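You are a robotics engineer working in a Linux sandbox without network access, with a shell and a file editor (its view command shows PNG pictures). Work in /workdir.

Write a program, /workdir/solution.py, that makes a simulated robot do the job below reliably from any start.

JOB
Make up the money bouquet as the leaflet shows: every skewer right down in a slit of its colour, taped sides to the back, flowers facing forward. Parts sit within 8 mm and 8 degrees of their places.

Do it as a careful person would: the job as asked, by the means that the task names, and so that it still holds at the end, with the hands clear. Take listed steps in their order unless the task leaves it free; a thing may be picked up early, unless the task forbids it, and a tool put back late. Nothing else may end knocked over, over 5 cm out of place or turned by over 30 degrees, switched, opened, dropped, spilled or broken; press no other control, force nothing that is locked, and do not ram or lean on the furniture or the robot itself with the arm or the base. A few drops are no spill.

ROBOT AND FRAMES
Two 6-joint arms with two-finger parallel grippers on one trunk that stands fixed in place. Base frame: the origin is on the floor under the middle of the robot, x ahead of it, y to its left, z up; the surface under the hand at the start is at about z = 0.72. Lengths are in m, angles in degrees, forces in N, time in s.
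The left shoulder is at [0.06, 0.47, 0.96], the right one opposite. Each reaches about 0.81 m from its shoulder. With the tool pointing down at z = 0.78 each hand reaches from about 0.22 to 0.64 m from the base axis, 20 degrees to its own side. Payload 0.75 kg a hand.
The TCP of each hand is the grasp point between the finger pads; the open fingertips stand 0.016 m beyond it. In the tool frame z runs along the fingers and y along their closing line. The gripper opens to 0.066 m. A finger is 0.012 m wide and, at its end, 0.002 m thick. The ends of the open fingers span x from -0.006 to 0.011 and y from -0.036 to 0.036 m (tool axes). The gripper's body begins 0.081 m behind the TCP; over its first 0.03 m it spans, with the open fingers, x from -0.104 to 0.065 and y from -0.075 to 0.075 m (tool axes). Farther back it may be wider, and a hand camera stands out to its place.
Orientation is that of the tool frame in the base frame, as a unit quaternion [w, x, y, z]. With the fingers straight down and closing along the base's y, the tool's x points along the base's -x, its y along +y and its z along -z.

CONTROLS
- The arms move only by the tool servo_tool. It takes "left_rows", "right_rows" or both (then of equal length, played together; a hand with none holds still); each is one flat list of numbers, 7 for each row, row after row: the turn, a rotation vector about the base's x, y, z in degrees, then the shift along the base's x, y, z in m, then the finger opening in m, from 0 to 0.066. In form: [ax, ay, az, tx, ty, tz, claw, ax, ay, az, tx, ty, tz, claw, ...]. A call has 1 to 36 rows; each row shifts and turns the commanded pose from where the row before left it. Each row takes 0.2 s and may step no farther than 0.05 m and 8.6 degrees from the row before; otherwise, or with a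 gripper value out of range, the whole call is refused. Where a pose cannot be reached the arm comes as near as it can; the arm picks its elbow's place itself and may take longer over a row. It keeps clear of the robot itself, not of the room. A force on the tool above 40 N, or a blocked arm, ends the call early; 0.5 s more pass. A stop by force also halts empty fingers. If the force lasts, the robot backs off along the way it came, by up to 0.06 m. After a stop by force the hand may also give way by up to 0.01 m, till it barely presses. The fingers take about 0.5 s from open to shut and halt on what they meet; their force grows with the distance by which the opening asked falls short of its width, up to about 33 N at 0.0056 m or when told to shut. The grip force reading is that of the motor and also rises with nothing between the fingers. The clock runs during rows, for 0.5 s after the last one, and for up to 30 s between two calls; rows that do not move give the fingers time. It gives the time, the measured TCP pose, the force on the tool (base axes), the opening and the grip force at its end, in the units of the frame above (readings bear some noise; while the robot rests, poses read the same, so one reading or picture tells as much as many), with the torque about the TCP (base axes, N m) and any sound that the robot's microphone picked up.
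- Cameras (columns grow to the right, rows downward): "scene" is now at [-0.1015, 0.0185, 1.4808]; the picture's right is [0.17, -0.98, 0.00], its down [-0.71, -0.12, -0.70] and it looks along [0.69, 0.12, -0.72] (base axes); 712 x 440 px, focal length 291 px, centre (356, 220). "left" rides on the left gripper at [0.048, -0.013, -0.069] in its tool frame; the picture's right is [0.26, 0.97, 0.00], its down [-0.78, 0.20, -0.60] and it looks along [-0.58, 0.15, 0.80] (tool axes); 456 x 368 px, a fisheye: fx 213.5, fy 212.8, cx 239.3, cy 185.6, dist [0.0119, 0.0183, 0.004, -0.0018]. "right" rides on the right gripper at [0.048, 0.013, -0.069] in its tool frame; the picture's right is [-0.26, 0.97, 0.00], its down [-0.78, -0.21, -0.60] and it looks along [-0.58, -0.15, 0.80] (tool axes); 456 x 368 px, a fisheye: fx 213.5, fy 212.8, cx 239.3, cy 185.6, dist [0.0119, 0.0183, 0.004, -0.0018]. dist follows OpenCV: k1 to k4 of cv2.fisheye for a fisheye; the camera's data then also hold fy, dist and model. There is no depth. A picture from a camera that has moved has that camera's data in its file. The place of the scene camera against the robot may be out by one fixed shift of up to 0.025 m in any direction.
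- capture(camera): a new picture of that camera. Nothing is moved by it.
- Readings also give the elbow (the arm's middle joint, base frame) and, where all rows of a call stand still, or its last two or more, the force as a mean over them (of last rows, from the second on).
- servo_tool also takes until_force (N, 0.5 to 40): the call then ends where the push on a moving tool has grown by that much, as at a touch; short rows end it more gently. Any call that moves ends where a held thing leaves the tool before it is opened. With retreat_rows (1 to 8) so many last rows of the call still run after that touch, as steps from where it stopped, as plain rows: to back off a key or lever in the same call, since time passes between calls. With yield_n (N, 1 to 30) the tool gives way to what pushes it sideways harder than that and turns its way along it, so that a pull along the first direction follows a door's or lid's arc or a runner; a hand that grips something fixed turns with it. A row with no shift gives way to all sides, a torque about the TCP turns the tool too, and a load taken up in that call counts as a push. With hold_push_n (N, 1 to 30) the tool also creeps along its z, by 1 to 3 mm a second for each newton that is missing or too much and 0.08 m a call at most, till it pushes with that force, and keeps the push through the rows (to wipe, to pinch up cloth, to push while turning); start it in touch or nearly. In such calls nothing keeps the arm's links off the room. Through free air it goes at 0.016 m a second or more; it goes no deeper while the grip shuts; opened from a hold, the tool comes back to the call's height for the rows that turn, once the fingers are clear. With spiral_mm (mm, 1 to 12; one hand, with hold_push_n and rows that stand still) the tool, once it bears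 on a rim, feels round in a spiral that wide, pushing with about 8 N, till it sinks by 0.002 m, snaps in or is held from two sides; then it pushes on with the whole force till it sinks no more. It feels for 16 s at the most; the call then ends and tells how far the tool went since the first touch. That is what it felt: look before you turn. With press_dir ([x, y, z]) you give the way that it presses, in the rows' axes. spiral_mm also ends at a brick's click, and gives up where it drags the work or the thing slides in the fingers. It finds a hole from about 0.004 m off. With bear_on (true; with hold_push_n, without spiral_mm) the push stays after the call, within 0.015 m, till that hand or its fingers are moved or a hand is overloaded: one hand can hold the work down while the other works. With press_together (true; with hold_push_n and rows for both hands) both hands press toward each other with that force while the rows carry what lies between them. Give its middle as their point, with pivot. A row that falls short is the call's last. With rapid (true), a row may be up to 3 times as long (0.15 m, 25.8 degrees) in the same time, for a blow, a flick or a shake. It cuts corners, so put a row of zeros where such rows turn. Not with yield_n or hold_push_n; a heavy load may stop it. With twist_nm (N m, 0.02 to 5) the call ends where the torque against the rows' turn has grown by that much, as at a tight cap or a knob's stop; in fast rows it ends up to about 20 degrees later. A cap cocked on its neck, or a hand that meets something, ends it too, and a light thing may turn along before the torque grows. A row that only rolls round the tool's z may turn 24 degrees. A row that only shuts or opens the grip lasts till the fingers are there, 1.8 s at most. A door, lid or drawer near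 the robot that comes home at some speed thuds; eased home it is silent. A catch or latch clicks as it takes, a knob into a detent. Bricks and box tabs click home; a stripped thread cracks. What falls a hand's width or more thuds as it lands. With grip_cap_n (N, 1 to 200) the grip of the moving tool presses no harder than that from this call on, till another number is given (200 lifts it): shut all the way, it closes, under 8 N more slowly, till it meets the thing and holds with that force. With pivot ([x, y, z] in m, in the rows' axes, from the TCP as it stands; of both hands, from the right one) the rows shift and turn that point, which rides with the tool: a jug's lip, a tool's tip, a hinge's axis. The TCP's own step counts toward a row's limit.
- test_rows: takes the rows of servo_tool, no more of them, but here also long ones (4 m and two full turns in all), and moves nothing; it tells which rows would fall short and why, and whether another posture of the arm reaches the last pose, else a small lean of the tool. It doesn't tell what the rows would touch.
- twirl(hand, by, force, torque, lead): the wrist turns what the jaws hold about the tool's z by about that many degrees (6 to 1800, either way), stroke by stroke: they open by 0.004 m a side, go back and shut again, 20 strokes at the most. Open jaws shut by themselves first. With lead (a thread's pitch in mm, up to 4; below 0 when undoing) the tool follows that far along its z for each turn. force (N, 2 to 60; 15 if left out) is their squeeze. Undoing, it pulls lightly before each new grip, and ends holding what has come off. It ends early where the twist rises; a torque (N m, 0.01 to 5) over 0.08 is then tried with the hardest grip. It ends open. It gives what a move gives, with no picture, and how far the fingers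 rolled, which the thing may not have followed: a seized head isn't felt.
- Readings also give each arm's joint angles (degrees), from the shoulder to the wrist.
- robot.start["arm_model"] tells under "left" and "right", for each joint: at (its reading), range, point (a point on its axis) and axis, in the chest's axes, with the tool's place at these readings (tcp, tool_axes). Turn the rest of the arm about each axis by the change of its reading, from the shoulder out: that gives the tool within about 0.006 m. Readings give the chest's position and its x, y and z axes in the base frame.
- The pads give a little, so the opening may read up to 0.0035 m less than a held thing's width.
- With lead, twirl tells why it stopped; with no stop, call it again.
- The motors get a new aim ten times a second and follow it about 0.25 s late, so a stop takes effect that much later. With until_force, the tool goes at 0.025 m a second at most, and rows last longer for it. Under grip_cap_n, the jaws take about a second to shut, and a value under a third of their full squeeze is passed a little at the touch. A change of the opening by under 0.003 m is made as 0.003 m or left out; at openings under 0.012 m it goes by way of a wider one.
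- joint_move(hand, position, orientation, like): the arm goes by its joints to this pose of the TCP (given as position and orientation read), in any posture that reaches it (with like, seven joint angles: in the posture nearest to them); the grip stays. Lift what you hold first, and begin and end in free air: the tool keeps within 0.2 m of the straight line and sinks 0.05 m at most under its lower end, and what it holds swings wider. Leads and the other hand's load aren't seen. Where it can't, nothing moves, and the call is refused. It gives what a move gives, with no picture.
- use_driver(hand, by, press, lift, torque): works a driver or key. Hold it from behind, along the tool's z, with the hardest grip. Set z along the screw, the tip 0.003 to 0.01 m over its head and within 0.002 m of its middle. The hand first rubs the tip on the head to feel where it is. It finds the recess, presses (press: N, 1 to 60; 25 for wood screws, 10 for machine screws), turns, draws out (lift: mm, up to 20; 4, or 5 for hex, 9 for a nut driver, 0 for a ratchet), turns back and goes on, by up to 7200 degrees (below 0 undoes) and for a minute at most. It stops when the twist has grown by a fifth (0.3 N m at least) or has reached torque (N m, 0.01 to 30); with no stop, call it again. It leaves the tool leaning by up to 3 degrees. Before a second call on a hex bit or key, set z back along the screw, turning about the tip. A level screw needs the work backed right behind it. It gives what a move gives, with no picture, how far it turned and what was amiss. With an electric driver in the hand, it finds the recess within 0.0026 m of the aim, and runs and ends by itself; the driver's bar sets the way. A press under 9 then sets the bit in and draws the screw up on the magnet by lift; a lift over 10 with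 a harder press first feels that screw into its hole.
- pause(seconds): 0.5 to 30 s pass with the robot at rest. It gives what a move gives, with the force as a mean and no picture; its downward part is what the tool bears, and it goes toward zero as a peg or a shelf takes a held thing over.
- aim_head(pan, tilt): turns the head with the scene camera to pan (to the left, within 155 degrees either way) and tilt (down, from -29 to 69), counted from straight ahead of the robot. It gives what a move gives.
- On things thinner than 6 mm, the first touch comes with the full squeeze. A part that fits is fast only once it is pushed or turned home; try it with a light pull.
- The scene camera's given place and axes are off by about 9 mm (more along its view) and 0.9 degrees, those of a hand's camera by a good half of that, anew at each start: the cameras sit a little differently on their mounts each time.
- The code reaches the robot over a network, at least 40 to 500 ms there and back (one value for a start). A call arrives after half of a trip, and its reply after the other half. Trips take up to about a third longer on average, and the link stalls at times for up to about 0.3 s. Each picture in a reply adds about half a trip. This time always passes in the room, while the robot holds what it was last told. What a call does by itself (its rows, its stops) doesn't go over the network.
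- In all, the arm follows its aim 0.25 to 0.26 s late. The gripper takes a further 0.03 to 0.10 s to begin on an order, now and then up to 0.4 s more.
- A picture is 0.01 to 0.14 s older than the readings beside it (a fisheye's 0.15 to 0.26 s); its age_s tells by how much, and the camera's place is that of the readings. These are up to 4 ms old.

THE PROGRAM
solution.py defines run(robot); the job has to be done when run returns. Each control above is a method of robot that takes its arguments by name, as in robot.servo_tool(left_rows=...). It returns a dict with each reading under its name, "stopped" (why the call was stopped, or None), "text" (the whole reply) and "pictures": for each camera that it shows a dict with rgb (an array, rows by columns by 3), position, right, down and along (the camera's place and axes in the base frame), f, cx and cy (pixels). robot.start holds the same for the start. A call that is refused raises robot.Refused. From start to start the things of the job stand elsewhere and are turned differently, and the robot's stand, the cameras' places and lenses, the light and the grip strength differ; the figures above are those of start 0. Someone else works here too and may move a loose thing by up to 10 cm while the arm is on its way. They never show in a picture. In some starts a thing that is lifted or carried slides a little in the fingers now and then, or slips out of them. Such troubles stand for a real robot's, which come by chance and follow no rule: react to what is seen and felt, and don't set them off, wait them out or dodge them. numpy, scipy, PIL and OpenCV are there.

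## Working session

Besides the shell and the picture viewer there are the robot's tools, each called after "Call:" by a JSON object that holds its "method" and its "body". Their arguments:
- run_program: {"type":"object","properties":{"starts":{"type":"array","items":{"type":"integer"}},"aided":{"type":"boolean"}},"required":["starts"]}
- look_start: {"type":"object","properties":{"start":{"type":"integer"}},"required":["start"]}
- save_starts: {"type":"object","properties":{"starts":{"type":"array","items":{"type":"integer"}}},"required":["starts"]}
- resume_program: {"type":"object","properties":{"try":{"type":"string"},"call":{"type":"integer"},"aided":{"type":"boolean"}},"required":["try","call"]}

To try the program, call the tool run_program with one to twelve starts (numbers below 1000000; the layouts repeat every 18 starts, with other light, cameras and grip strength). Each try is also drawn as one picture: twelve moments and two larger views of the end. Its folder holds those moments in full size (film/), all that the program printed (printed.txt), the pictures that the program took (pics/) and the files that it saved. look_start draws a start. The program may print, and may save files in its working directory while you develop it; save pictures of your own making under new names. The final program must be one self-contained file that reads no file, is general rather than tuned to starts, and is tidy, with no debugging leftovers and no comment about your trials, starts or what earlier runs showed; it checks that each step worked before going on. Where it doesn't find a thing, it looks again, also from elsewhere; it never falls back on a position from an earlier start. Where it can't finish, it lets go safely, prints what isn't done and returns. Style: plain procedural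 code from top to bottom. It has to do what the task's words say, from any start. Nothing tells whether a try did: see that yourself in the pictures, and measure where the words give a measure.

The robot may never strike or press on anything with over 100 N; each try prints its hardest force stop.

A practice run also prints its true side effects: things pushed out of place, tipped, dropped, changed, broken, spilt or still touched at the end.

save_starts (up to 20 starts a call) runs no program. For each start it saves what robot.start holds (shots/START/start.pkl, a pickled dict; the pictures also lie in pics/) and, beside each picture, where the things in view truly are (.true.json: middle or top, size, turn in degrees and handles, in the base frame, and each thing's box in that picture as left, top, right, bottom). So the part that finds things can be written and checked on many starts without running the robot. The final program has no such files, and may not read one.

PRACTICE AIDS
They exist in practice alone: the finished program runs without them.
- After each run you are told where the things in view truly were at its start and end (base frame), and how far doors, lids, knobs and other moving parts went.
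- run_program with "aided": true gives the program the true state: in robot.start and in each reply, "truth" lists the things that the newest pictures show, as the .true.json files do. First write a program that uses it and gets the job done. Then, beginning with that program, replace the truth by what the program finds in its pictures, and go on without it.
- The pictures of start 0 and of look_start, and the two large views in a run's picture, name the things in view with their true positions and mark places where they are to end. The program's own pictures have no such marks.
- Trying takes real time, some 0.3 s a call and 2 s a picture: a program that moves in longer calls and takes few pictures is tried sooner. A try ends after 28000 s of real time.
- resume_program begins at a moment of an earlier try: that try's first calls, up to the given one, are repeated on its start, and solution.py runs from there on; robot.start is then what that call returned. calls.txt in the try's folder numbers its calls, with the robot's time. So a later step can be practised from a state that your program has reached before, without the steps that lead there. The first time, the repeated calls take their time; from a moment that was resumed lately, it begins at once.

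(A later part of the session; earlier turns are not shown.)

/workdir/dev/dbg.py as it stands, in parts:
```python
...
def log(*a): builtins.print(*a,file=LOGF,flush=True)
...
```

Call:
{"method": "run_program", "body": {"starts": [0,1,2,3,6,7], "aided": true}}

```text
start 0: the program ran to its end; ended at 2890 s after 1313 calls; force stops 1, the hardest at 44 N; side effects: mb red is still touched; picture: runs/026_start0/film.png
truly, at the start (base frame, m): banknote on a skewer middle [0.342, 0.255, 0.849], turned -90.0 degrees; banknote on a skewer middle [0.402, 0.3, 0.849], turned -90.0 degrees; banknote on a skewer middle [0.462, 0.255, 0.849], turned -90.0 degrees; banknote on a skewer middle [0.522, 0.3, 0.849], turned -90.0 degrees; banknote on a skewer middle [0.582, 0.255, 0.849], turned -90.0 degrees; yellow wafers on a skewer middle [0.577, -0.205, 0.82], turned -90.0 degrees; green crackers on a skewer middle [0.538, -0.28, 0.809], turned -90.0 degrees; purple sweet on a skewer middle [0.497, -0.205, 0.818], turned -90.0 degrees; blue greeting on a skewer middle [0.464, -0.28, 0.792], turned -90.0 degrees; black owl on a skewer middle [0.424, -0.205, 0.798], turned -90.0 degrees; red silk daisy middle [0.286, -0.156, 0.728], turned 157.0 degrees; orange silk daisy middle [0.34, -0.103, 0.728], turned -139.0 degrees; wrapped foot with marked slits middle [0.535, 0.02, 0.868], turned -90.0 degrees; pink thank-you topper middle [0.426, 0.456, 0.78], turned -90.0 degrees; purple sweet carton middle [0.32, 0.46, 0.755], turned -90.0 degrees; purple sweet carton middle [0.32, 0.53, 0.755], turned -90.0 degrees
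truly, at the end (base frame, m): banknote on a skewer middle [0.542, 0.019, 0.885], turned -90.0 degrees; banknote on a skewer middle [0.533, 0.065, 0.881], turned -87.0 degrees; banknote on a skewer middle [0.533, -0.027, 0.881], turned -93.0 degrees; banknote on a skewer middle [0.524, 0.108, 0.872], turned -83.0 degrees; banknote on a skewer middle [0.524, -0.069, 0.872], turned -97.0 degrees; yellow wafers on a skewer middle [0.481, 0.018, 0.859], turned -90.0 degrees; green crackers on a skewer middle [0.481, 0.076, 0.843], turned -90.0 degrees; purple sweet on a skewer middle [0.48, -0.039, 0.852], turned -90.0 degrees; blue greeting on a skewer middle [0.452, 0.036, 0.828], turned -92.0 degrees; black owl on a skewer middle [0.451, -0.008, 0.833], turned -86.0 degrees; red silk daisy middle [0.464, 0.207, 0.823], turned 43.0 degrees; orange silk daisy middle [0.34, -0.103, 0.728], turned -139.0 degrees; wrapped foot with marked slits middle [0.535, 0.02, 0.868], turned -90.0 degrees; pink thank-you topper middle [0.426, 0.456, 0.78], turned -90.0 degrees; purple sweet carton middle [0.32, 0.46, 0.755], turned -90.0 degrees; small round tier middle [0.57, 0.485, 0.762], turned -90.0 degrees

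start 1: the program ran to its end; ended at 3073 s after 1658 calls; force stops 0; side effects: mb note2 on the floor; mb wafer is still touched; picture: runs/026_start1/film.png
truly, at the start (base frame, m): banknote on a skewer middle [0.392, 0.155, 0.849], turned -90.0 degrees; banknote on a skewer middle [0.452, 0.2, 0.849], turned -90.0 degrees; banknote on a skewer middle [0.512, 0.155, 0.849], turned -90.0 degrees; banknote on a skewer middle [0.572, 0.2, 0.849], turned -90.0 degrees; banknote on a skewer middle [0.632, 0.155, 0.849], turned -90.0 degrees; yellow wafers on a skewer middle [0.627, -0.305, 0.82], turned -90.0 degrees; green crackers on a skewer middle [0.588, -0.38, 0.809], turned -90.0 degrees; purple sweet on a skewer middle [0.547, -0.305, 0.818], turned -90.0 degrees; blue greeting on a skewer middle [0.514, -0.38, 0.792], turned -90.0 degrees; black owl on a skewer middle [0.474, -0.305, 0.798], turned -90.0 degrees; red silk daisy middle [0.425, -0.176, 0.728], turned -11.0 degrees; orange silk daisy middle [0.353, -0.079, 0.728], turned -118.0 degrees; purple sweet carton middle [0.37, 0.36, 0.755], turned -90.0 degrees; pink thank-you topper middle [0.476, 0.356, 0.78], turned -90.0 degrees; wrapped foot with marked slits middle [0.585, -0.08, 0.868], turned -90.0 degrees
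truly, at the end (base frame, m): banknote on a skewer middle [0.592, -0.078, 0.885], turned -90.0 degrees; banknote on a skewer middle [0.429, 0.117, 0.756], turned -24.0 degrees; banknote on a skewer middle [0.584, -0.033, 0.881], turned -87.0 degrees; banknote on a skewer middle [0.584, -0.125, 0.881], turned -93.0 degrees; yellow wafers on a skewer middle [0.514, -0.073, 0.945], turned -86.0 degrees; green crackers on a skewer middle [0.588, -0.38, 0.809], turned -90.0 degrees; purple sweet on a skewer middle [0.547, -0.305, 0.818], turned -90.0 degrees; blue greeting on a skewer middle [0.514, -0.38, 0.792], turned -90.0 degrees; black owl on a skewer middle [0.474, -0.305, 0.798], turned -90.0 degrees; red silk daisy middle [0.425, -0.176, 0.728], turned -11.0 degrees; orange silk daisy middle [0.353, -0.079, 0.728], turned -118.0 degrees; wrapped foot with marked slits middle [0.586, -0.079, 0.868], turned -90.0 degrees; bouquet leaflet middle [0.836, -0.08, 1.069], turned -90.0 degrees; purple sweet carton middle [0.37, 0.43, 0.755], turned -90.0 degrees; purple sweet carton middle [0.37, 0.5, 0.755], turned -90.0 degrees; pink thank-you topper middle [0.476, 0.356, 0.78], turned -90.0 degrees

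start 2: the program ran to its end; ended at 2551 s after 1247 calls; force stops 0; side effects: mb cloud is still touched; picture: runs/026_start2/film.png
truly, at the start (base frame, m): banknote on a skewer middle [0.292, 0.255, 0.849], turned -90.0 degrees; banknote on a skewer middle [0.352, 0.3, 0.849], turned -90.0 degrees; banknote on a skewer middle [0.412, 0.255, 0.849], turned -90.0 degrees; banknote on a skewer middle [0.472, 0.3, 0.849], turned -90.0 degrees; banknote on a skewer middle [0.532, 0.255, 0.849], turned -90.0 degrees; yellow wafers on a skewer middle [0.527, -0.205, 0.82], turned -90.0 degrees; green crackers on a skewer middle [0.488, -0.28, 0.809], turned -90.0 degrees; purple sweet on a skewer middle [0.447, -0.205, 0.818], turned -90.0 degrees; blue greeting on a skewer middle [0.414, -0.28, 0.792], turned -90.0 degrees; black owl on a skewer middle [0.374, -0.205, 0.798], turned -90.0 degrees; red silk daisy middle [0.256, -0.14, 0.728], turned 117.0 degrees; orange silk daisy middle [0.306, 0.007, 0.728], turned -112.0 degrees; wrapped foot with marked slits middle [0.485, 0.02, 0.868], turned -90.0 degrees; pink thank-you topper middle [0.376, 0.456, 0.78], turned -90.0 degrees; purple sweet carton middle [0.27, 0.46, 0.755], turned -90.0 degrees; bouquet leaflet middle [0.736, 0.02, 1.069], turned -90.0 degrees
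truly, at the end (base frame, m): banknote on a skewer middle [0.51, 0.022, 0.879], turned -89.0 degrees; banknote on a skewer middle [0.501, 0.067, 0.878], turned -82.0 degrees; banknote on a skewer middle [0.502, -0.025, 0.878], turned -96.0 degrees; banknote on a skewer middle [0.489, 0.109, 0.871], turned -75.0 degrees; banknote on a skewer middle [0.492, -0.067, 0.871], turned -104.0 degrees; yellow wafers on a skewer middle [0.447, 0.019, 0.867], turned -89.0 degrees; green crackers on a skewer middle [0.441, 0.077, 0.853], turned -83.0 degrees; purple sweet on a skewer middle [0.446, -0.038, 0.862], turned -95.0 degrees; blue greeting on a skewer middle [0.635, -0.296, 0.82], turned 45.0 degrees; black owl on a skewer middle [0.411, -0.007, 0.85], turned -88.0 degrees; red silk daisy middle [0.256, -0.14, 0.728], turned 117.0 degrees; orange silk daisy middle [0.306, 0.007, 0.728], turned -112.0 degrees; pink thank-you topper middle [0.376, 0.456, 0.78], turned -90.0 degrees; purple sweet carton middle [0.27, 0.46, 0.755], turned -90.0 degrees; wrapped foot with marked slits middle [0.5, 0.021, 0.864], turned -89.0 degrees; purple sweet carton middle [0.27, 0.53, 0.755], turned -90.0 degrees

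start 3: the program ran to its end; ended at 2350 s after 1297 calls; force stops 0; side effects: mb wafer is still touched; picture: runs/026_start3/film.png
truly, at the start (base frame, m): banknote on a skewer middle [0.342, 0.105, 0.849], turned -90.0 degrees; banknote on a skewer middle [0.402, 0.15, 0.849], turned -90.0 degrees; banknote on a skewer middle [0.462, 0.105, 0.849], turned -90.0 degrees; banknote on a skewer middle [0.522, 0.15, 0.849], turned -90.0 degrees; banknote on a skewer middle [0.582, 0.105, 0.849], turned -90.0 degrees; yellow wafers on a skewer middle [0.578, -0.355, 0.82], turned -90.0 degrees; green crackers on a skewer middle [0.538, -0.43, 0.809], turned -90.0 degrees; purple sweet on a skewer middle [0.498, -0.355, 0.818], turned -90.0 degrees; blue greeting on a skewer middle [0.464, -0.43, 0.792], turned -90.0 degrees; black owl on a skewer middle [0.424, -0.355, 0.798], turned -90.0 degrees; red silk daisy middle [0.346, -0.274, 0.728], turned 32.0 degrees; orange silk daisy middle [0.337, -0.086, 0.728], turned -164.0 degrees; wrapped foot with marked slits middle [0.536, -0.13, 0.868], turned -90.0 degrees; pink thank-you topper middle [0.426, 0.306, 0.78], turned -90.0 degrees; purple sweet carton middle [0.32, 0.31, 0.755], turned -90.0 degrees; purple sweet carton middle [0.32, 0.38, 0.755], turned -90.0 degrees
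truly, at the end (base frame, m): banknote on a skewer middle [0.542, -0.13, 0.885], turned -90.0 degrees; banknote on a skewer middle [0.534, -0.084, 0.881], turned -87.0 degrees; banknote on a skewer middle [0.534, -0.176, 0.881], turned -93.0 degrees; banknote on a skewer middle [0.525, -0.042, 0.872], turned -83.0 degrees; banknote on a skewer middle [0.525, -0.219, 0.872], turned -97.0 degrees; yellow wafers on a skewer middle [0.295, -0.173, 0.942], turned -91.0 degrees; green crackers on a skewer middle [0.538, -0.43, 0.809], turned -90.0 degrees; purple sweet on a skewer middle [0.498, -0.355, 0.818], turned -90.0 degrees; blue greeting on a skewer middle [0.464, -0.43, 0.792], turned -90.0 degrees; black owl on a skewer middle [0.424, -0.355, 0.798], turned -90.0 degrees; red silk daisy middle [0.346, -0.274, 0.728], turned 32.0 degrees; orange silk daisy middle [0.381, 0.004, 0.728], turned -138.0 degrees; wrapped foot with marked slits middle [0.536, -0.13, 0.868], turned -90.0 degrees; pink thank-you topper middle [0.426, 0.306, 0.78], turned -90.0 degrees; purple sweet carton middle [0.32, 0.31, 0.755], turned -90.0 degrees; small round tier middle [0.57, 0.335, 0.762], turned -90.0 degrees

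start 6: the program ran to its end; ended at 2700 s after 1356 calls; force stops 1, the hardest at 40 N; side effects: mb orange is still touched; picture: runs/026_start6/film.png
truly, at the start (base frame, m): banknote on a skewer middle [0.342, 0.155, 0.849], turned -90.0 degrees; banknote on a skewer middle [0.402, 0.2, 0.849], turned -90.0 degrees; banknote on a skewer middle [0.462, 0.155, 0.849], turned -90.0 degrees; banknote on a skewer middle [0.522, 0.2, 0.849], turned -90.0 degrees; banknote on a skewer middle [0.582, 0.155, 0.849], turned -90.0 degrees; yellow wafers on a skewer middle [0.577, -0.305, 0.82], turned -90.0 degrees; green crackers on a skewer middle [0.538, -0.38, 0.809], turned -90.0 degrees; purple sweet on a skewer middle [0.497, -0.305, 0.818], turned -90.0 degrees; blue greeting on a skewer middle [0.464, -0.38, 0.792], turned -90.0 degrees; black owl on a skewer middle [0.424, -0.305, 0.798], turned -90.0 degrees; orange silk daisy middle [0.336, -0.019, 0.728], turned 38.0 degrees; yellow wafer carton middle [0.33, 0.725, 0.764], turned -90.0 degrees; green cracker carton middle [0.41, 0.725, 0.764], turned -90.0 degrees; purple sweet carton middle [0.32, 0.57, 0.755], turned -90.0 degrees; green cracker carton middle [0.41, 0.808, 0.764], turned -90.0 degrees; purple sweet carton middle [0.32, 0.5, 0.755], turned -90.0 degrees
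truly, at the end (base frame, m): banknote on a skewer middle [0.542, -0.081, 0.885], turned -90.0 degrees; banknote on a skewer middle [0.534, -0.033, 0.881], turned -87.0 degrees; banknote on a skewer middle [0.534, -0.125, 0.881], turned -93.0 degrees; banknote on a skewer middle [0.525, 0.009, 0.872], turned -83.0 degrees; banknote on a skewer middle [0.525, -0.168, 0.872], turned -97.0 degrees; yellow wafers on a skewer middle [0.481, -0.081, 0.859], turned -90.0 degrees; green crackers on a skewer middle [0.48, -0.023, 0.843], turned -90.0 degrees; purple sweet on a skewer middle [0.542, -0.338, 0.762], turned 13.0 degrees; blue greeting on a skewer middle [0.453, -0.063, 0.828], turned -92.0 degrees; black owl on a skewer middle [0.452, -0.106, 0.833], turned -85.0 degrees; red silk daisy middle [0.628, -0.363, 0.728], turned 1.0 degrees; orange silk daisy middle [0.433, -0.132, 0.837], turned -61.0 degrees; wrapped foot with marked slits middle [0.536, -0.079, 0.868], turned -90.0 degrees; bouquet leaflet middle [0.787, -0.088, 1.069], turned -91.0 degrees

start 7: the program ran to its end; ended at 3249 s after 1650 calls; force stops 0; side effects: none; picture: runs/026_start7/film.png
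truly, at the start (base frame, m): banknote on a skewer middle [0.392, 0.205, 0.849], turned -90.0 degrees; banknote on a skewer middle [0.452, 0.25, 0.849], turned -90.0 degrees; banknote on a skewer middle [0.512, 0.205, 0.849], turned -90.0 degrees; banknote on a skewer middle [0.572, 0.25, 0.849], turned -90.0 degrees; banknote on a skewer middle [0.632, 0.205, 0.849], turned -90.0 degrees; yellow wafers on a skewer middle [0.627, -0.255, 0.82], turned -90.0 degrees; green crackers on a skewer middle [0.588, -0.33, 0.809], turned -90.0 degrees; purple sweet on a skewer middle [0.547, -0.255, 0.818], turned -90.0 degrees; blue greeting on a skewer middle [0.514, -0.33, 0.792], turned -90.0 degrees; black owl on a skewer middle [0.474, -0.255, 0.798], turned -90.0 degrees; red silk daisy middle [0.443, 0.011, 0.728], turned -178.0 degrees; orange silk daisy middle [0.695, -0.213, 0.728], turned -29.0 degrees; yellow wafer carton middle [0.38, 0.775, 0.764], turned -90.0 degrees; green cracker carton middle [0.46, 0.775, 0.764], turned -90.0 degrees; green cracker carton middle [0.46, 0.858, 0.764], turned -90.0 degrees; purple sweet carton middle [0.37, 0.62, 0.755], turned -90.0 degrees
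truly, at the end (base frame, m): banknote on a skewer middle [0.592, -0.03, 0.885], turned -89.0 degrees; banknote on a skewer middle [0.583, 0.017, 0.881], turned -86.0 degrees; banknote on a skewer middle [0.584, -0.075, 0.881], turned -93.0 degrees; banknote on a skewer middle [0.573, 0.059, 0.872], turned -82.0 degrees; banknote on a skewer middle [0.55, -0.106, 0.836], turned -162.0 degrees; yellow wafers on a skewer middle [0.431, -0.164, 0.742], turned 30.0 degrees; green crackers on a skewer middle [0.7, -0.277, 0.743], turned -84.0 degrees; purple sweet on a skewer middle [0.531, -0.089, 0.852], turned -89.0 degrees; blue greeting on a skewer middle [0.502, -0.014, 0.828], turned -91.0 degrees; black owl on a skewer middle [0.502, -0.057, 0.833], turned -85.0 degrees; red silk daisy middle [0.443, 0.011, 0.728], turned -178.0 degrees; orange silk daisy middle [0.695, -0.213, 0.728], turned -29.0 degrees; wrapped foot with marked slits middle [0.585, -0.029, 0.868], turned -89.0 degrees; bouquet leaflet middle [0.834, -0.035, 1.069], turned -91.0 degrees; purple sweet carton middle [0.37, 0.48, 0.755], turned -90.0 degrees; purple sweet carton middle [0.37, 0.41, 0.755], turned -90.0 degrees
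```

```bash
cd /workdir; grep -v "^  jm\|^  add\|  grip" runs/026_start0/log.txt | cut -c1-215
```

```text
plate [485.9  17.4 802.1] off [-0.1 -2.6  5.1] 18 offsets [ 0.1 -0.3 -0.4 -0.3  1.2 -2.9] [-0.6 -0.7  0.5  0.6  1.   3.2]
  loose red daisy 28 0.30 [-177.2 -142.6  -64. ] 0.27 [-168.8 -102.6  -40. ] pic 28
  loose red daisy 3 0.29 [-177.1 -134.6  -64. ] pic 31
  settle ('down', 'tape 0.94 body 0.42', 'true-est [ 2.  -1.   1.3] tilt 90/89 yaw 157')
  loose orange daisy 28 0.29 [-160.7  -86.7  -64. ] 0.23 [-160.6  -70.7  -28. ] pic 31
  loose orange daisy 3 0.26 [-184.8  -94.5  -64. ] pic 34
  settle ('down', 'tape 0.94 body 0.36', 'true-est [ 1.  -1.4  3. ] tilt 90/90 yaw -139')
racks [-164. -326.  114. -202.] [-166.  212.  110.  304.]
CHECK 157 slit 0 t 448.5 real 253 cpu 18 pic 35
  examine l True pic 35-36 rot [-0.3 -1.2] tip [-1.4 -5.9 -0. ] sd 0.4 6.0 22 true-est [2.7 1.  2.1] tilt 1/1 yaw -90
 PICK note ('left', np.float64(1.1), 'front(s67,p40,u)')
 PUT l front(s67,p40,u) call 179
  examine r True pic 37-38 rot [-0.9  2.2] tip [ 1.   0.3 -0.8] sd 0.5 0.9 33 true-est [-0.7 -4.5  0.5] tilt 16/16 yaw -90
  home l [ 0.5  0.3 -3.2]
  glance r True pic 39 rot [ 0.4 -0.1] tip [0.4 0.8 0.8] sd 1.4 1.2 3 true-est [-0.4 -3.1 -0.7] tilt 14/14 yaw -90
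  enter True [1.3 0.5 2.9] [ 1.2 -0.1  2.2] [ 0.8  0.4 -2.6] [ 0.7  1.3 -8.1] [  0.7   1.2 -10.3] lag 1 call 198
  examine r True pic 40-41 rot [-0.7 -0.3] tip [-0.1 -1.2  0. ] sd 0.5 3.0 22 true-est [ 0.4 -3.5 -1.6] tilt 14/14 yaw -90
  in_mouth True TRUE [  0.5  -3.5 -11.8] tilt 14/14
  push to 35: [10.3 14.2 18.8 21.  21.3]
  depth l 32.9 pic 42 rot [ 0.5 -0.1] tip [ 0.   0.2 -0. ] sd 3.0 3.0 2 TRUE [ -1.5  -0.6 -32.9] tilt 13/14
SLIT 0 done
CHECK 212 slit 1 t 570.3 real 343 cpu 27 pic 43
  examine l True pic 43-44 rot [-0.2 -1. ] tip [-1.4 -4.5 -0. ] sd 0.5 6.0 22 true-est [2.  1.4 2.1] tilt 1/1 yaw -90
 PICK note ('left', np.float64(1.1), 'front(s57,p40,u)')
 PUT l front(s57,p40,u) call 231
  examine r True pic 45-46 rot [-0.8  3.9] tip [ 0.9  0.4 -0.1] sd 0.4 1.1 33 true-est [ 0.5 -2.9  0.6] tilt 22/23 yaw -87
  glance r True pic 47 rot [ 0.2 -0.1] tip [-0.6  0.6  0.9] sd 1.5 0.8 3 true-est [ 0.8 -3.5 -0.8] tilt 19/20 yaw -87
  enter True [0.1 1.5 5. ] [0.4 2.3 1.6] [ 0.1  1.7 -2.1] [ 0.4  1.7 -4.9] [ 0.6  1.2 -8. ] [  1.    0.6 -10.5] lag 3 call 253
  examine r True pic 48-49 rot [-0.7  1.3] tip [-0.9 -1.   0. ] sd 0.5 3.0 22 true-est [-1.9 -6.5 -5.7] tilt 19/22 yaw -87
  in_mouth True TRUE [  0.7  -0.8 -18. ] tilt 19/20
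  push to 35: [10.4 15.1 22.2 25.8 26.1 26.2]
  depth l 32.4 pic 50 rot [-0.  0.] tip [ 0.1  0.5 -0. ] sd 3.0 3.0 2 TRUE [  2.    2.3 -32.8] tilt 20/20
SLIT 1 done
CHECK 272 slit 2 t 680.9 real 435 cpu 33 pic 51
  examine l True pic 51-52 rot [ 0.2 -1.4] tip [-4.1 -1.7 -0.1] sd 0.6 6.0 22 true-est [2.1 0.9 2.2] tilt 1/1 yaw -90
 PICK note ('left', np.float64(2.1), 'face(s226,a75,f) > front(s52,p30,u)')
 PASS l face(s226,a76,f) > front(s52,p30,u) call 291
  examine r True pic 53-54 rot [-0.2 -0.2] tip [-0.4  2.7  0.7] sd 0.5 1.3 23 true-est [ 2.4  1.2 -2.2] tilt 62/62 yaw 50
 PUT r front(s52,p30,u) call 312
  examine l True pic 55-56 rot [ 0.5 -0.2] tip [ 1.9 -0.5 -0.6] sd 0.4 0.7 33 true-est [2.2 3.1 0.2] tilt 20/21 yaw -94
  home r [ 1.4 -0.   1.5]
  glance l True pic 57 rot [-0.2 -0.1] tip [ 0.7 -0.4  1.8] sd 1.5 0.9 3 true-est [ 1.6  3.5 -3.2] tilt 19/20 yaw -94
  enter True [ 0.9 -1.   4.3] [ 0.  -1.3  1.7] [ 0.1 -1.7 -0.9] [-0.6 -1.8 -3.6] [-0.7 -1.6 -9.1] lag -0 call 329
  examine l True pic 58-59 rot [0.6 0.1] tip [ 0.8  0.3 -0. ] sd 0.5 3.0 22 true-est [-0.4  3.7 -1.7] tilt 19/20 yaw -94
  in_mouth True TRUE [ -0.8   0.2 -11.8] tilt 19/20
  push to 35: [ 9.1 15.9 22.9 29.7 30.2 30.1 30.4]
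  depth r 33.0 pic 60 rot [ 0.3 -0. ] tip [-0.  -0.1 -0. ] sd 3.0 3.0 2 TRUE [  1.7  -0.6 -33.3] tilt 20/20
SLIT 2 done
CHECK 347 slit 3 t 838.9 real 577 cpu 43 pic 61
  examine l True pic 61-62 rot [ 0.2 -1. ] tip [ 1.  -0.5  0. ] sd 0.5 6.0 22 true-est [1.7 1.1 2. ] tilt 1/1 yaw -90
 PICK note ('left', np.float64(1.9), 'face(s226,a105,f)')
 PUT l face(s226,a105,f) call 367
  examine r True pic 63-65 63x rot [0.3 0.6] tip [2.7 2.8 1.3] sd 0.7 0.8 33 true-est [ 0.1 -0.4 -0.2] tilt 31/32 yaw -84
  glance r True pic 66 rot [0. 0.] tip [ 0.1 -0.   0. ] sd 1.4 0.9 3 true-est [ 0.3 -0.4 -0.5] tilt 32/32 yaw -83
  enter True [1.3 1.1 4.2] [0.8 4.  0. ] [ 0.5  1.5 -1.7] [ 0.9  1.2 -4.1] [ 0.6  0.6 -7.6] [  0.7   0.4 -11. ] lag 2 call 389
  examine r True pic 67-68 rot [ 2.2 -0.9] tip [1.3 4.7 0.1] sd 0.6 3.0 22 true-est [ 0.1 -0.7 -0.6] tilt 32/30 yaw -83
  in_mouth True TRUE [  0.7   0.7 -11.8] tilt 32/32
  push to 35: [10.9 17.2 21.8 27.4 32.1 32.1 32.  32. ]
  depth l 32.8 pic 69 rot [-0.5  0. ] tip [-0.  -0.1 -0. ] sd 3.0 3.0 2 TRUE [  1.6   1.7 -33.5] tilt 33/32
SLIT 3 done
CHECK 407 slit 4 t 960.8 real 677 cpu 51 pic 70
  examine l True pic 70-71 rot [ 0.5 -0.2] tip [0.2 0.8 0. ] sd 0.8 6.0 22 true-est [-1.   2.1  2. ] tilt 1/1 yaw -90
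 PICK note ('left', np.float64(2.6), 'face(s189,a150,u) > face(s226,a60,u)')
  home l [-0.3 -0.3 -2.5]
 PASS l face(s189,a150,u) > face(s226,a60,u) call 428
  examine r True pic 72-74 72x rot [1.  0.4] tip [ 1.5  5.  -2.9] sd 0.3 0.5 33 true-est [1.  0.6 2.6] tilt 3/3 yaw -98
 PUT r face(s226,a60,u) call 453
  examine l True pic 75-76 rot [-0.1 -1.3] tip [2.  1.6 1.3] sd 0.6 0.7 23 true-est [ 4.5 -0.1 -0. ] tilt 32/31 yaw -96
  glance l True pic 77 rot [0.  0.1] tip [-0.3 -0.4 -0.4] sd 1.4 0.9 3 true-est [ 4.   0.3 -0.7] tilt 33/32 yaw -96
  enter True [ 0.1 -2.8  3.7] [-1.1 -0.9  0.6] [-1.  -2.9 -2.1] [ 0.5 -2.1 -3. ] [ 0.3 -1.3 -6.3] [  0.1  -0.4 -11.7] lag -0 call 469
  examine l True pic 78-79 rot [-0.  -0.7] tip [0.5 0.5 0. ] sd 0.4 3.0 22 true-est [ 5.1 -0.3 -0.4] tilt 33/32 yaw -96
  in_mouth True TRUE [  4.2  -0.7 -11. ] tilt 33/32
  push to 35: [11.7 18.2 25.2 28.4 28.4 28.2]
  depth r 32.6 pic 80 rot [0.5 0. ] tip [ 0.  -0.1 -0. ] sd 3.0 3.0 2 TRUE [  4.   -0.9 -33.4] tilt 33/32
SLIT 4 done
CHECK 485 slit 5 t 1135.2 real 823 cpu 62 pic 81
  examine r False pic 81-81 rot [-0.1 -0.3] tip [-1.8  0.6 -0. ] sd 6.0 6.0 2 true-est [-0.9 -0.2  1.5] tilt 1/0 yaw -90
!! yellow slit: it is not where it was t 1150.3 pic 81 call 490
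  loose wafers 0 pic 81
  loose wafers 2 pic 83
  examine r True pic 86-87 rot [-0.1 -1.3] tip [-7.6 -0.7 -0.1] sd 0.6 6.0 22 true-est [18.8 -7.9  1.8] tilt 1/1 yaw -90
 PICK wafers ('right', np.float64(2.0), 'face(s169,a75,u) > edge(s60,p20,f)')
  home r [ 2.  -0.8  3.1]
 PASS r face(s169,a74,u) > edge(s60,p20,f) call 526
  examine l False pic 88-92 88x 89x 91x 92x rot [-0.2 -0.2] tip [-5.8  6.3 -0. ] sd 7.4 5.0 2 true-est [ 239.1 -246.2  -56.8] tilt 2/14 yaw -90
  examine l False pic 97-98 97x 98x  true-est [ 286.1 -229.3  -74.7] tilt 2/34 yaw -90
  find_in_hand False true-est [ 286.1 -229.3  -74.7] tilt 2/34 yaw -90
  examine l False pic 103-107 103x 105x 106x 107x rot [-1.7 -0.9] tip [-5.2 18.4 -0.3] sd 9.6 7.0 2 true-est [ 219.9 -249.9  -64.9] tilt 2/29 yaw -90
  find_in_hand False true-est [ 219.9 -249.9  -64.9] tilt 2/29 yaw -90
!! yellow slit: it is no longer in the hand t 1396.3 pic 107 call 585
  loose wafers 0 pic 107
  loose wafers 2 pic 109
  examine r True pic 112-114 rot [ 1.1 -1. ] tip [ 2.6 -0.1 -0. ] sd 0.8 6.0 222 true-est [2.3 1.5 1.6] tilt 2/1 yaw -90
 PICK wafers ('right', np.float64(2.0), 'face(s169,a60,u) > edge(s60,p20,f)')
STOPPED 1488.7 servo_tool stopped in row 5 (right hand): the held thing left the tool; the commanded pose is now the measured one [] call 621
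  mv r t 1489.7 to [ 572.3 -217.9  946.3] err [  2.4   2.5 -11.9] [ 0.4 -1.5 -0.1] F [2.4, 0.7, 0.5] w 0.0006 STOP
 PASS r face(s169,a60,u) > edge(s60,p20,f) call 622
STOPPED 1494.2 servo_tool stopped in row 4 (right hand): the held thing left the tool; the commanded pose is now the measured one [] call 623
  mv r t 1495.3 to [397.3  44.3 965.5] err [ 203.6 -281.2   23. ] [-25.7 -24.9  -4.6] F [0.6, -0.7, -0.2] w 0.0 STOP
  examine l False pic 115-118 115x 116x 117x 118x  true-est [ 208.2 -292.3  -81.1] tilt 1/37 yaw -90
  examine l False pic 123-126 123x 124x 125x 126x  true-est [ 207.2 -228.6  -94.1] tilt 1/41 yaw -90
  find_in_hand False true-est [ 207.2 -228.6  -94.1] tilt 1/41 yaw -90
  examine l False pic 131-134 131x 132x 133x 134x  true-est [ 199.  -206.5 -114.5] tilt 1/68 yaw -90
  find_in_hand False true-est [ 199.  -206.5 -114.5] tilt 1/68 yaw -90
!! yellow slit: it is no longer in the hand t 1652.3 pic 134 call 688
  loose wafers 0 pic 134
  loose wafers 2 pic 136
  examine r True pic 139-140 rot [-0.3 -1. ] tip [ 3.2 -3.2  0.1] sd 0.5 6.0 22 true-est [1.6 0.4 1.6] tilt 1/1 yaw -90
 PICK wafers ('right', np.float64(2.0), 'face(s169,a60,u) > edge(s60,p20,f)')
  home r [-1.4  0.2 -4.8]
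!! yellow slit: the hand met something t 1745.6 pic 140 call 722
  examine r True pic 141-142 rot [ 0. -0.] tip [-0.7 -0.4 -0. ] sd 0.7 6.0 22 true-est [2.3 0.9 1.6] tilt 1/1 yaw -90
 PICK wafers ('right', np.float64(2.2), 'face(s169,a75,f) > edge(s60,p20,f)')
 PASS r face(s169,a75,f) > edge(s60,p20,f) call 739
  examine l True pic 143-145 143x rot [-0.1  1. ] tip [-5.9 -7.4  0.9] sd 0.3 0.6 33 true-est [ 5.3 -0.8  0.5] tilt 5/5 yaw -165
 PUT l edge(s60,p20,f) call 766
  examine r True pic 146-147 rot [-0. -0.] tip [ 1.1 -1.2 -1.1] sd 0.7 0.9 23 true-est [ 2.6  0.7 -0.2] tilt 1/1 yaw -89
  glance r True pic 148 rot [0.5 0.2] tip [0.3 0.6 2.7] sd 1.5 1.1 3 true-est [ 1.7  0.8 -3.1] tilt 1/1 yaw -88
  enter True [0.9 0.1 4.7] [ 1.  -1.2  2.5] [ 0.4 -1.6 -0. ] [ 0.9 -2.2 -0.4] [ 0.7 -2.1 -2.7] [ 0.7 -1.9 -5.6] [ 0.4 -1.8 -9.8] lag 5 call 786
  examine r True pic 149-150 rot [-1.5  1.4] tip [-3.  -1.3  0.1] sd 0.7 3.0 22 true-est [ 2.5 -0.1 -2.8] tilt 1/2 yaw -88
  in_mouth True TRUE [  2.3  -1.  -12.5] tilt 1/0
STOPPED 1921.0 servo_tool stopped in row 6 (left hand): the force on the tool passed its limit at 44 N (the readings are from after the stop); the commanded pose is now the measured one [] call 796
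  mv l t 1922.0 to [435.3  18.6 845.7] err [32.2  8.5  1.4] [-1.5  0.   0.8] F [2.0, -1.1, -0.9] w 0.017 STOP
  push to 35: [ 9.8 16.6 23.  30.2 30.2 30.5]
  depth l 25.9 pic 151 rot [ 0.8 -0.2] tip [-0.3 -1.2 -0. ] sd 3.0 3.0 2 TRUE [-14.7   1.8 -26.5] tilt 8/0
 PRESS l front(s55,p30,u) call 802
  push to 36: [25.9 27.4 29.2 30. ]
  depth l 35.0 pic 152 rot [ 0.8 -0.1] tip [ 0.   0.2 -0. ] sd 3.0 3.0 2 TRUE [  0.3  -0.  -32.5] tilt 0/0
SLIT 5 done
CHECK 821 slit 6 t 1970.3 real 1421 cpu 113 pic 153
  examine r True pic 153-154 rot [ 0.  -0.9] tip [2.6 3.8 0. ] sd 0.5 6.0 22 true-est [3.5 0.7 1.6] tilt 1/1 yaw -90
 PICK crackers ('right', np.float64(2.6), 'face(s147,a15,u) > front(s57,p30,u)')
 PASS r face(s147,a15,u) > front(s57,p30,u) call 843
  examine l True pic 155-157 rot [ 0.  -0.7] tip [-1.8 -0.4  3.5] sd 0.4 0.8 233 true-est [ 4.6 -0.3 -0.9] tilt 2/2 yaw -117
 PUT l front(s57,p30,u) call 871
  examine r True pic 158-159 rot [-0.9  0.3] tip [ 2.7  0.6 -5.2] sd 0.4 0.7 33 true-est [ 0.6 -0.3  7.1] tilt 21/23 yaw -87
  glance r True pic 160 rot [ 0.4 -0.1] tip [0.9 0.6 6.4] sd 1.5 1.0 3 true-est [-0.  -3.3  1.4] tilt 20/22 yaw -87
  enter True [0.2 2.5 4.6] [-0.3  2.3  2.1] [ 0.3  2.1 -0.1] [ 0.8  2.4 -3.7] [ 0.4  1.3 -7.9] [  0.4   1.1 -11.7] lag 1 call 892
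  examine r True pic 161-162 rot [-1.5  0.6] tip [ 0.3 -0.6 -0. ] sd 0.6 3.0 22 true-est [-1.7 -3.9  1.2] tilt 21/23 yaw -88
  in_mouth True TRUE [ -0.  -2. -12.] tilt 21/22
  push to 31: [11.8 16.1 18.9 24.6 27.6 27.7]
  depth l 36.9 pic 163 rot [-1.5  0. ] tip [-0.  -0.3 -0. ] sd 3.0 3.0 2 TRUE [  1.    2.2 -33. ] tilt 24/22
SLIT 6 done
CHECK 911 slit 7 t 2169.8 real 1605 cpu 123 pic 164
  examine r True pic 164-165 rot [-0. -1.] tip [2.  1.3 0. ] sd 0.5 6.0 22 true-est [ 2.8 -0.2  1.6] tilt 1/1 yaw -90
 PICK sweet ('right', np.float64(2.2), 'face(s165,a90,u)')
 PUT r face(s165,a90,u) call 933
  examine l True pic 166-167 rot [-1.5  2.1] tip [-8.5 -1.4  0.9] sd 0.4 1.0 23 true-est [ 2.7 -1.7 -1.1] tilt 20/21 yaw -67
  home r [-2.2  1.6 -3.6]
  glance l True pic 168 rot [-0.2  0.3] tip [-0.9 -1.  -0.5] sd 1.3 1.2 3 true-est [ 2.8 -0.8 -0. ] tilt 21/22 yaw -67
  enter False [ 0.4 -1.2  4. ] [-0.  -1.8  2.4] [ 1.1 -1.9  0.4] [ 2.  -2.  -2.4] [ 3.1 -1.  -4.9] [ 5.5  0.4 -5.4] [ 8.2  0.7 -5.9] lag 10 call 954
  glance l True pic 169 rot [-2.   0.4] tip [-1.3 -3.8 -0.6] sd 2.4 2.1 3 true-est [ 4.7  0.1 -3.2] tilt 22/21 yaw -71
  home r [-1.2  0.4 -5.8]
  glance l True pic 170 rot [-0.  0.] tip [ 0.4  4.  -0. ] sd 1.6 1.5 2 true-est [ 6.6 -1.6 -2.9] tilt 25/22 yaw -70
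  home r [ 1.4 -1.  -1.8]
  enter False [ 1.4 -3.4  2.7] [ 1.3 -4.2  2.6] [ 1.2 -4.1  2.6] [ 1.1 -4.   2.6] [ 0.3 -2.6  2.4] [ 0.7 -1.5  2.4] [2.7 0.3 2.5] lag 7 call 973
  glance l True pic 171 rot [ 0.9 -0.4] tip [ 1.  -1.3  1.3] sd 2.5 2.1 3 true-est [ 1.6 -0.4 -0.7] tilt 25/24 yaw -71
  examine l True pic 172-173 rot [-0.7 -0.6] tip [-3.   0.7  2.8] sd 0.4 1.0 23 true-est [ 5.3 -0.9 -3.9] tilt 24/22 yaw -71
  glance l True pic 174 rot [0.9 0.8] tip [-2.2  1.1 -2.3] sd 1.7 1.6 3 true-est [ 6.5 -1.5 -2.2] tilt 24/23 yaw -71
  enter False [-0.3 -2.8  3.2] [-0.5 -3.9  1.4] [-0.1 -3.1  0. ] [-1.4 -1.9 -2.8] [ 1.  -0.8 -4.4] [ 4.8  1.4 -4.5] [10.   0.5 -5.3] [10.6  0.7 -5.6] lag 11 call 990
  glance l True pic 175 rot [-0.9  0.5] tip [-2.6 -3.8 -1.9] sd 2.8 2.3 3 true-est [ 7.   0.3 -2.5] tilt 24/22 yaw -73
  home r [-0.2 -0.3 -3. ]
  glance l True pic 176 rot [-0.5 -1.2] tip [4.1 2.5 3.9] sd 2.9 2.4 3 true-est [ 9.1 -0.5 -7.3] tilt 24/21 yaw -72
  home r [ 2.1 -1.1  1.2]
  enter False [ 3.7 -2.4  5.5] [ 2.  -1.1  5.2] [ 2.  -1.7  4.8] [ 2.4 -1.   3.4] [2.8 1.  2.3] [2.1 1.7 2.2] lag 7 call 1008
  glance l True pic 177 rot [ 1.2 -0.4] tip [1.8 1.5 1.6] sd 2.5 2.2 3 true-est [ 5.4 -1.9 -1.2] tilt 24/24 yaw -71
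  examine l True pic 178-179 rot [ 0.8 -0.3] tip [4.8 0.9 1.3] sd 0.5 0.9 23 true-est [ 3.4 -0.8 -2.2] tilt 24/24 yaw -70
  home r [-0.3 -0.3 -3. ]
  glance l True pic 180 rot [0.5 0.2] tip [-0.6  0.2 -0.5] sd 1.3 1.2 3 true-est [ 3.2 -0.2 -1.2] tilt 22/22 yaw -71
  enter False [-2.2 -2.4  5. ] [-1.1 -0.3  5.5] [-0.3  1.3  4.6] [0.3 0.9 3.2] [-0.5 -0.   0.3] [-0.2 -0.6 -2.2] [ 0.6  2.1 -4.8] [ 4.1  2.2 -5.1] [ 4.7  2.5 -5.1] lag 11 call 1029
  glance l True pic 181 rot [-2.1  0.2] tip [-0.3 -3.6  0.3] sd 2.4 2.1 3 true-est [ 5.7 -0.6 -5.7] tilt 22/21 yaw -72
  home r [-1.1  2.2 -3.2]
  glance l True pic 182 rot [ 0.9 -0.6] tip [1.5 2.8 0.8] sd 1.4 1.2 3 true-est [ 7.3 -0.7 -5.7] tilt 25/24 yaw -71
  home r [-2.6  1.7 -1. ]
  enter False [-2.6  1.4  2.5] [-2.8  1.2  2.5] [-0.6  1.2  4. ] [-0.2  1.5  4.3] [0.6 2.  4.4] lag 7 call 1046
  glance l True pic 183 rot [ 2.3 -0.2] tip [ 0.3  5.8 -0.4] sd 2.4 2.1 3 true-est [ 3.2 -1.7 -1.8] tilt 27/26 yaw -70
  examine l True pic 184-185 rot [ 0.5 -0.2] tip [ 0.2  0.3 -0.1] sd 0.5 0.9 23 true-est [ 3.5 -1.2 -1.4] tilt 26/26 yaw -70
  glance l True pic 186 rot [-0.  -0.1] tip [ 0.2 -0.7  0.3] sd 1.3 1.1 3 true-est [ 4.  -1.1 -0.9] tilt 22/22 yaw -71
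  enter True [ 0.7 -3.7  4.5] [-1.2 -4.6  1.1] [-1.4 -4.9  0.7] [-2.  -5.9 -1.1] [ 0.2 -4.5 -3.3] [ 0.9 -3.9 -5.3] [ 3.1 -2.8 -5.6] [ 6.7 -2.8 -7.7] [10.  -1.2 -8.4] [10.  -1.8 -9.1] lag 10 call 1065
  examine l True pic 187-188 rot [0.4 1.7] tip [-7.7 -0.1  0.1] sd 0.4 3.0 22 true-est [ 4.7 -1.2  1.7] tilt 24/23 yaw -77
  in_mouth True TRUE [ 8.  -3.2 -7.1] tilt 24/22
  push to 19: [ 9.2 11.7 14.  21.8]
  depth r 23.8 pic 189 rot [ 1.1 -0.1] tip [ 0.   0.1 -0. ] sd 3.0 3.0 2 TRUE [  4.   -1.8 -19.5] tilt 23/22
 PRESS r face(s165,a105,u) call 1078
  push to 36: [23.9 23.8 23.3]
  depth r 31.2 pic 190 rot [2.1 0.5] tip [-0.4  1.9  0. ] sd 3.0 3.0 2 TRUE [  3.9  -0.7 -27.5] tilt 22/22
SLIT 7 done
CHECK 1098 slit 8 t 2447.3 real 1931 cpu 130 pic 191
  examine r True pic 191-192 rot [-0.1 -0. ] tip [4.5 1.  0. ] sd 0.5 6.0 22 true-est [ 2.2 -0.6  1.5] tilt 1/0 yaw -90
 PICK owl ('right', np.float64(1.0), 'face(s125,a90,f)')
 PUT r face(s125,a90,u) call 1119
  examine l True pic 193-194 rot [ 3.4 -2.2] tip [  3.4   2.5 -14.5] sd 0.8 1.2 23 true-est [-2.8 -1.9 15.2] tilt 21/25 yaw -88
  home r [-0.5 -2.1 -4. ]
  glance l True pic 195 rot [-0.3 -0.6] tip [ 1.1 -1.6  5.3] sd 1.7 1.6 3 true-est [-0.5  1.4  9.4] tilt 17/21 yaw -89
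  enter True [-0.8  0.1  4. ] [-0.2  1.   3.9] [-0.   1.6  2.3] [-0.4  2.   0.6] [-0.9  2.3 -2.3] [-2.1  0.4 -6.7] [-2.   1.4 -8.2] [  0.6   1.2 -13. ] lag 5 call 1142
  examine l True pic 196-197 rot [0.5 1. ] tip [-1.6 -2.7 -0. ] sd 0.4 3.0 22 true-est [-0.7  3.8 10.3] tilt 18/21 yaw -89
  in_mouth True TRUE [ 1.7  3.1 -3.7] tilt 18/21
  push to 35: [13.  20.7 21.6 21.9]
  depth r 22.2 pic 198 rot [ 3.6 -1. ] tip [ 0.1  0.6 -0. ] sd 3.0 3.0 2 TRUE [  2.5  -7.7 -21.6] tilt 24/21
 PRESS r face(s125,a90,u) call 1155
  push to 36: [22.2 25.7 30.5 33.8 34.2 34.3 34.7 34.6]
  depth r 33.8 pic 199 rot [ 1.6 -0.3] tip [ 0.   0.3 -0. ] sd 3.0 3.0 2 TRUE [ -4.9  -5.1 -31.2] tilt 27/21
SLIT 8 done
CHECK 1179 slit 9 t 2590.1 real 2095 cpu 133 pic 200
  examine r True pic 200-201 rot [ 0.2 -0.1] tip [ 1.4 -1.9 -0. ] sd 0.4 6.0 22 true-est [ 4.  -0.1  2. ] tilt 1/0 yaw -90
 PICK greeting ('right', np.float64(1.1), 'face(s112,a75,u)')
 PUT r face(s112,a75,u) call 1201
  examine l True pic 202-203 rot [-1.6 -0.1] tip [ 0.6 -0.8 -0.1] sd 0.3 1.1 33 true-est [-0.4 -1.3  0.1] tilt 19/19 yaw -92
  glance l True pic 204 rot [ 0.5 -0.5] tip [ 0.4 -1.9  0.5] sd 1.2 1.3 3 true-est [ 0.7  0.7 -0.2] tilt 18/19 yaw -91
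  home r [ 0.9 -1.1 -1.7]
  enter False [-0.4 -0.4  2. ] [-0.8  0.4  1.4] [0.9 1.9 0.2] [ 0.8  2.5 -1.2] [ 0.9  2.5 -1.2] lag 7 call 1218
  glance l True pic 205 rot [ 1.5 -0.4] tip [-0.6 -2.2 -0.1] sd 3.2 3.0 2 true-est [ 1.8  4.1 -0.8] tilt 19/19 yaw -91
  home r [ 0.1 -1.4 -2.8]
  glance l True pic 206 rot [-2.2  0.4] tip [ 0.1  1.9 -0.1] sd 1.2 1.3 3 true-est [ 0.2  0.2 -0.3] tilt 19/20 yaw -91
  home r [ 0.2  0.1 -3.3]
  enter True [-1.6  0.9  0.9] [-0.2  0.4 -0.1] [-0.6 -1.2 -8.1] [ 0.1 -1.5 -9.5] lag -0 call 1232
  examine l True pic 207-208 rot [ 3.5 -0.3] tip [ 0.2  0.8 -0. ] sd 0.4 3.0 22 true-est [ 0.9  3.6 -0.4] tilt 19/19 yaw -91
  in_mouth True TRUE [ 1.1  1.9 -9.9] tilt 19/19
  push to 35: [ 9.6 11.  15.6 16. ]
  depth r 20.4 pic 209 rot [-1.6 -0.1] tip [ 0.  -0.5 -0. ] sd 3.0 3.0 2 TRUE [  0.6   1.1 -21.4] tilt 19/19
 PRESS l face(s112,a90,f) call 1246
  push to 36: [20.4 22.9 28.4 34.2 34.6 36.7]
  depth l 32.6 pic 210 rot [ 0.2 -0. ] tip [-0.3 -1.9 -0. ] sd 3.0 3.0 2 TRUE [  1.    0.4 -33.3] tilt 18/19
SLIT 9 done
CHECK 1271 slit 10 t 2756.4 real 2274 cpu 139 pic 211
  examine r True pic 211-212 rot [-0.9 -1.8] tip [ 2.5 -0.8 -0.2] sd 0.4 0.5 33 true-est [ 2.1 -0.5  0.6] tilt 90/90 yaw 157
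 PICK red daisy ('right', np.float64(2.4), 'edge(s18,p-180,u) > face(s100,a120,u)')
  glance r True pic 213 rot [ 0.4 -0.1] tip [0.2 0.3 0.5] sd 1.5 0.7 3 true-est [ 2.  -1.   0.6] tilt 90/91 yaw 157
 PASS r edge(s18,p-180,u) > face(s100,a120,u) call 1293
  examine l True pic 214-215 rot [-1.2  0.7] tip [-1.3  1.1  0.6] sd 0.4 0.7 33 true-est [-1.7  0.5 -1.7] tilt 62/62 yaw 170
 PUT l face(s100,a120,u) call 1312
!! red slit: no free way for the left arm t 2854.2 pic 215 call 1312
 PUT l face(s100,a120,u) call 1312
!! red slit: no free way for the left arm t 2854.2 pic 215 call 1312
 PUT l face(s100,a120,u) call 1312
!! red slit: no free way for the left arm t 2854.2 pic 215 call 1312
 PUT l face(s100,a120,u) call 1312
!! red slit: no free way for the left arm t 2854.2 pic 215 call 1312
 PUT l face(s100,a120,u) call 1312
!! red slit: no free way for the left arm t 2854.2 pic 215 call 1312
 PUT l face(s100,a120,u) call 1312
!! red slit: no free way for the left arm t 2854.2 pic 215 call 1312
 PUT l face(s100,a120,u) call 1312
!! red slit: no free way for the left arm t 2854.2 pic 215 call 1312
 PUT l face(s100,a120,u) call 1312
time limit
CHECK 1313 end t 2889.9 real 2406 cpu 190 pic 216
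```

```bash
cd /workdir && cat > dev/lg.sh <<'E'
#!/bin/bash
# lg.sh RUN from to : log between slits, shortened
awk -v a="slit $2 t" -v b="slit $3 t" 'index($0,"CHECK")&&index($0,b){exit} index($0,"CHECK")&&index($0,a){p=1} p' /workdir/runs/$1/log.txt | grep -v "^  jm\|^  add" | sed 's/np.float64//; s/true-est/Δ/; s/\[ */[/g; s/  */ /g; s/; the commanded pose is now the measured one//' | uniq | cut -c1-${4:-200}
E
chmod +x dev/lg.sh; for s in 0 1 2 3 6 7; do echo "== $s"; grep -A3 "PICK [wcs]" runs/026_start$s/log.txt | grep "PICK\|grip\|STOPPED" | sed 's/np.float64//' | cut -c1-110 | head -24; done
```

```text
== 0
 PICK wafers ('right', (2.0), 'face(s169,a75,u) > edge(s60,p20,f)')
  grip r 0.0267 5.4
 PICK wafers ('right', (2.0), 'face(s169,a60,u) > edge(s60,p20,f)')
  grip r 0.0141 8.2
STOPPED 1488.7 servo_tool stopped in row 5 (right hand): the held thing left the tool; the commanded pose is n
 PICK wafers ('right', (2.0), 'face(s169,a60,u) > edge(s60,p20,f)')
 PICK wafers ('right', (2.2), 'face(s169,a75,f) > edge(s60,p20,f)')
  grip r 0.0128 7.0
 PICK crackers ('right', (2.6), 'face(s147,a15,u) > front(s57,p30,u)')
  grip r 0.0128 7.7
 PICK sweet ('right', (2.2), 'face(s165,a90,u)')
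  grip r 0.0139 8.2
== 1
 PICK wafers ('right', (2.7), 'face(s169,a60,u)')
  grip r 0.0134 7.6
== 2
 PICK wafers ('right', (2.0), 'face(s169,a60,u) > edge(s60,p20,f)')
  grip r 0.014 5.2
 PICK crackers ('right', (2.6), 'face(s147,a15,u) > front(s57,p30,u)')
  grip r 0.0128 7.8
 PICK sweet ('right', (2.2), 'face(s165,a90,u)')
  grip r 0.014 8.5
== 3
 PICK wafers ('right', (1.5), 'face(s169,a75,u)')
  grip r 0.0139 6.3
== 6
 PICK wafers ('right', (1.7), 'face(s169,a75,u)')
  grip r 0.0133 8.1
 PICK crackers ('right', (1.7), 'face(s147,a30,f)')
  grip r 0.0128 6.4
 PICK sweet ('right', (2.3), 'face(s165,a75,u)')
  grip r 0.0137 8.8
== 7
 PICK wafers ('right', (3.1), 'face(s169,a45,u) > edge(s20,p-140,u) > front(s55,p30,u)')
  grip r 0.0132 8.5
 PICK crackers ('right', (2.6), 'face(s147,a15,u) > front(s57,p30,u)')
  grip r 0.0126 5.6
STOPPED 2231.5 servo_tool stopped in row 7 (right hand): the held thing left the tool; the commanded pose is n
 PICK crackers None
 PICK crackers None
 PICK crackers None
 PICK crackers None
 PICK crackers None
 PICK crackers None
 PICK crackers None
 PICK sweet ('right', (1.2), 'face(s140,a45,u)')
  grip r 0.0118 9.6
```

```bash
cd /workdir && for s in 1 2 3 6 7; do echo "== $s"; grep "^SLIT\|^!!\|SOUND\|STOPPED\|Trace\|Error" runs/026_start$s/log.txt | sed 's/; the commanded pose is now the measured one//' | cut -c1-150 | awk '{k=$0; sub(/ t [0-9].*/,"",k); if(k!=p) print; p=k}' | tr '\n' '|' | sed 's/SLIT \([0-9]*\) done|/\1✓ /g' | tr '|' '\n'; done
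```

```text
== 1
0✓ !! pink slit: it has moved in the fingers t 716.1 pic 59 call 330
!! pink slit: it is no longer in the hand t 876.0 pic 85 call 433
!! pink slit: the slit is out of reach t 1103.3 pic 110 call 584
!! pink slit: the skewer does not find its slit t 1353.2 pic 140 call 774
!! pink slit: the grasp is out of reach t 1500.7 pic 166 call 912
!! pink slit: it is no longer in the hand t 1673.1 pic 188 call 991
1✓ 2✓ !! pink slit: it is not where it was t 2089.5 pic 222 call 1209
SLIT 3 FAILED
!! pink slit: it is not where it was t 2555.4 pic 282 call 1427
SLIT 4 FAILED
== 2
!! pink slit: no free way for the right arm t 488.6 pic 36 call 180
0✓ 1✓ 2✓ 3✓ 4✓ 5✓ 6✓ 7✓ !! black slit: the skewer does not go down t 1938.8 pic 137 call 898
8✓ !! blue slit: the skewer does not find its slit t 2249.4 pic 178 call 1110
!! blue slit: it has moved in the fingers t 2340.7 pic 191 call 1148
!! blue slit: it is no longer in the hand t 2480.3 pic 212 call 1210
== 3
0✓ 1✓ !! pink slit: no free way for the left arm t 841.1 pic 62 call 379
2✓ 3✓ 4✓ !! yellow slit: the skewer does not go down t 1362.1 pic 100 call 651
!! yellow slit: the skewer does not find its slit t 1687.2 pic 161 call 921
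!! yellow slit: it has moved in the fingers t 1791.0 pic 174 call 964
!! yellow slit: the skewer does not find its slit t 2349.5 pic 258 call 1293
SLIT 5 FAILED
== 6
0✓ 1✓ 2✓ 3✓ !! pink slit: the skewer sticks in the rack t 1321.9 pic 97 call 619
STOPPED 1370.4 servo_tool stopped in row 9 (left hand): the force on the tool passed its limit at 40 N (the readings are from after the stop) [] call 
!! pink slit: the skewer sticks in the rack t 1376.3 pic 99 call 644
4✓ !! yellow slit: the skewer does not go down t 1662.2 pic 120 call 788
5✓ 6✓ 7✓ 8✓ 9✓ !! red slit: there is no way to pick it up t 2440.2 pic 183 call 1232
SLIT 10 FAILED
== 7
!! pink slit: the skewer does not go down t 663.3 pic 55 call 277
0✓ 1✓ 2✓ 3✓ !! pink slit: it is not seen in its slit t 1294.8 pic 108 call 627
!! pink slit: it is not where it was t 1421.8 pic 121 call 682
SLIT 4 FAILED
!! yellow slit: the fingers closed on nothing t 2147.5 pic 201 call 1023
5✓ STOPPED 2231.5 servo_tool stopped in row 7 (right hand): the held thing left the tool [] call 1067
STOPPED 2236.9 servo_tool stopped in row 11 (right hand): the held thing left the tool [] call 1069
!! green slit: it is no longer in the hand t 2400.6 pic 227 call 1138
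!! green slit: there is no way to pick it up t 2453.4 pic 234 call 1161
SLIT 6 FAILED
7✓ !! black slit: the skewer does not go down t 2773.9 pic 262 call 1330
8✓ !! blue slit: the skewer does not go down t 3012.3 pic 296 call 1527
9✓ !! red slit: there is no way to pick it up t 3081.8 pic 304 call 1567
SLIT 10 FAILED
!! orange slit: it is not where it was t 3165.0 pic 318 call 1614
```

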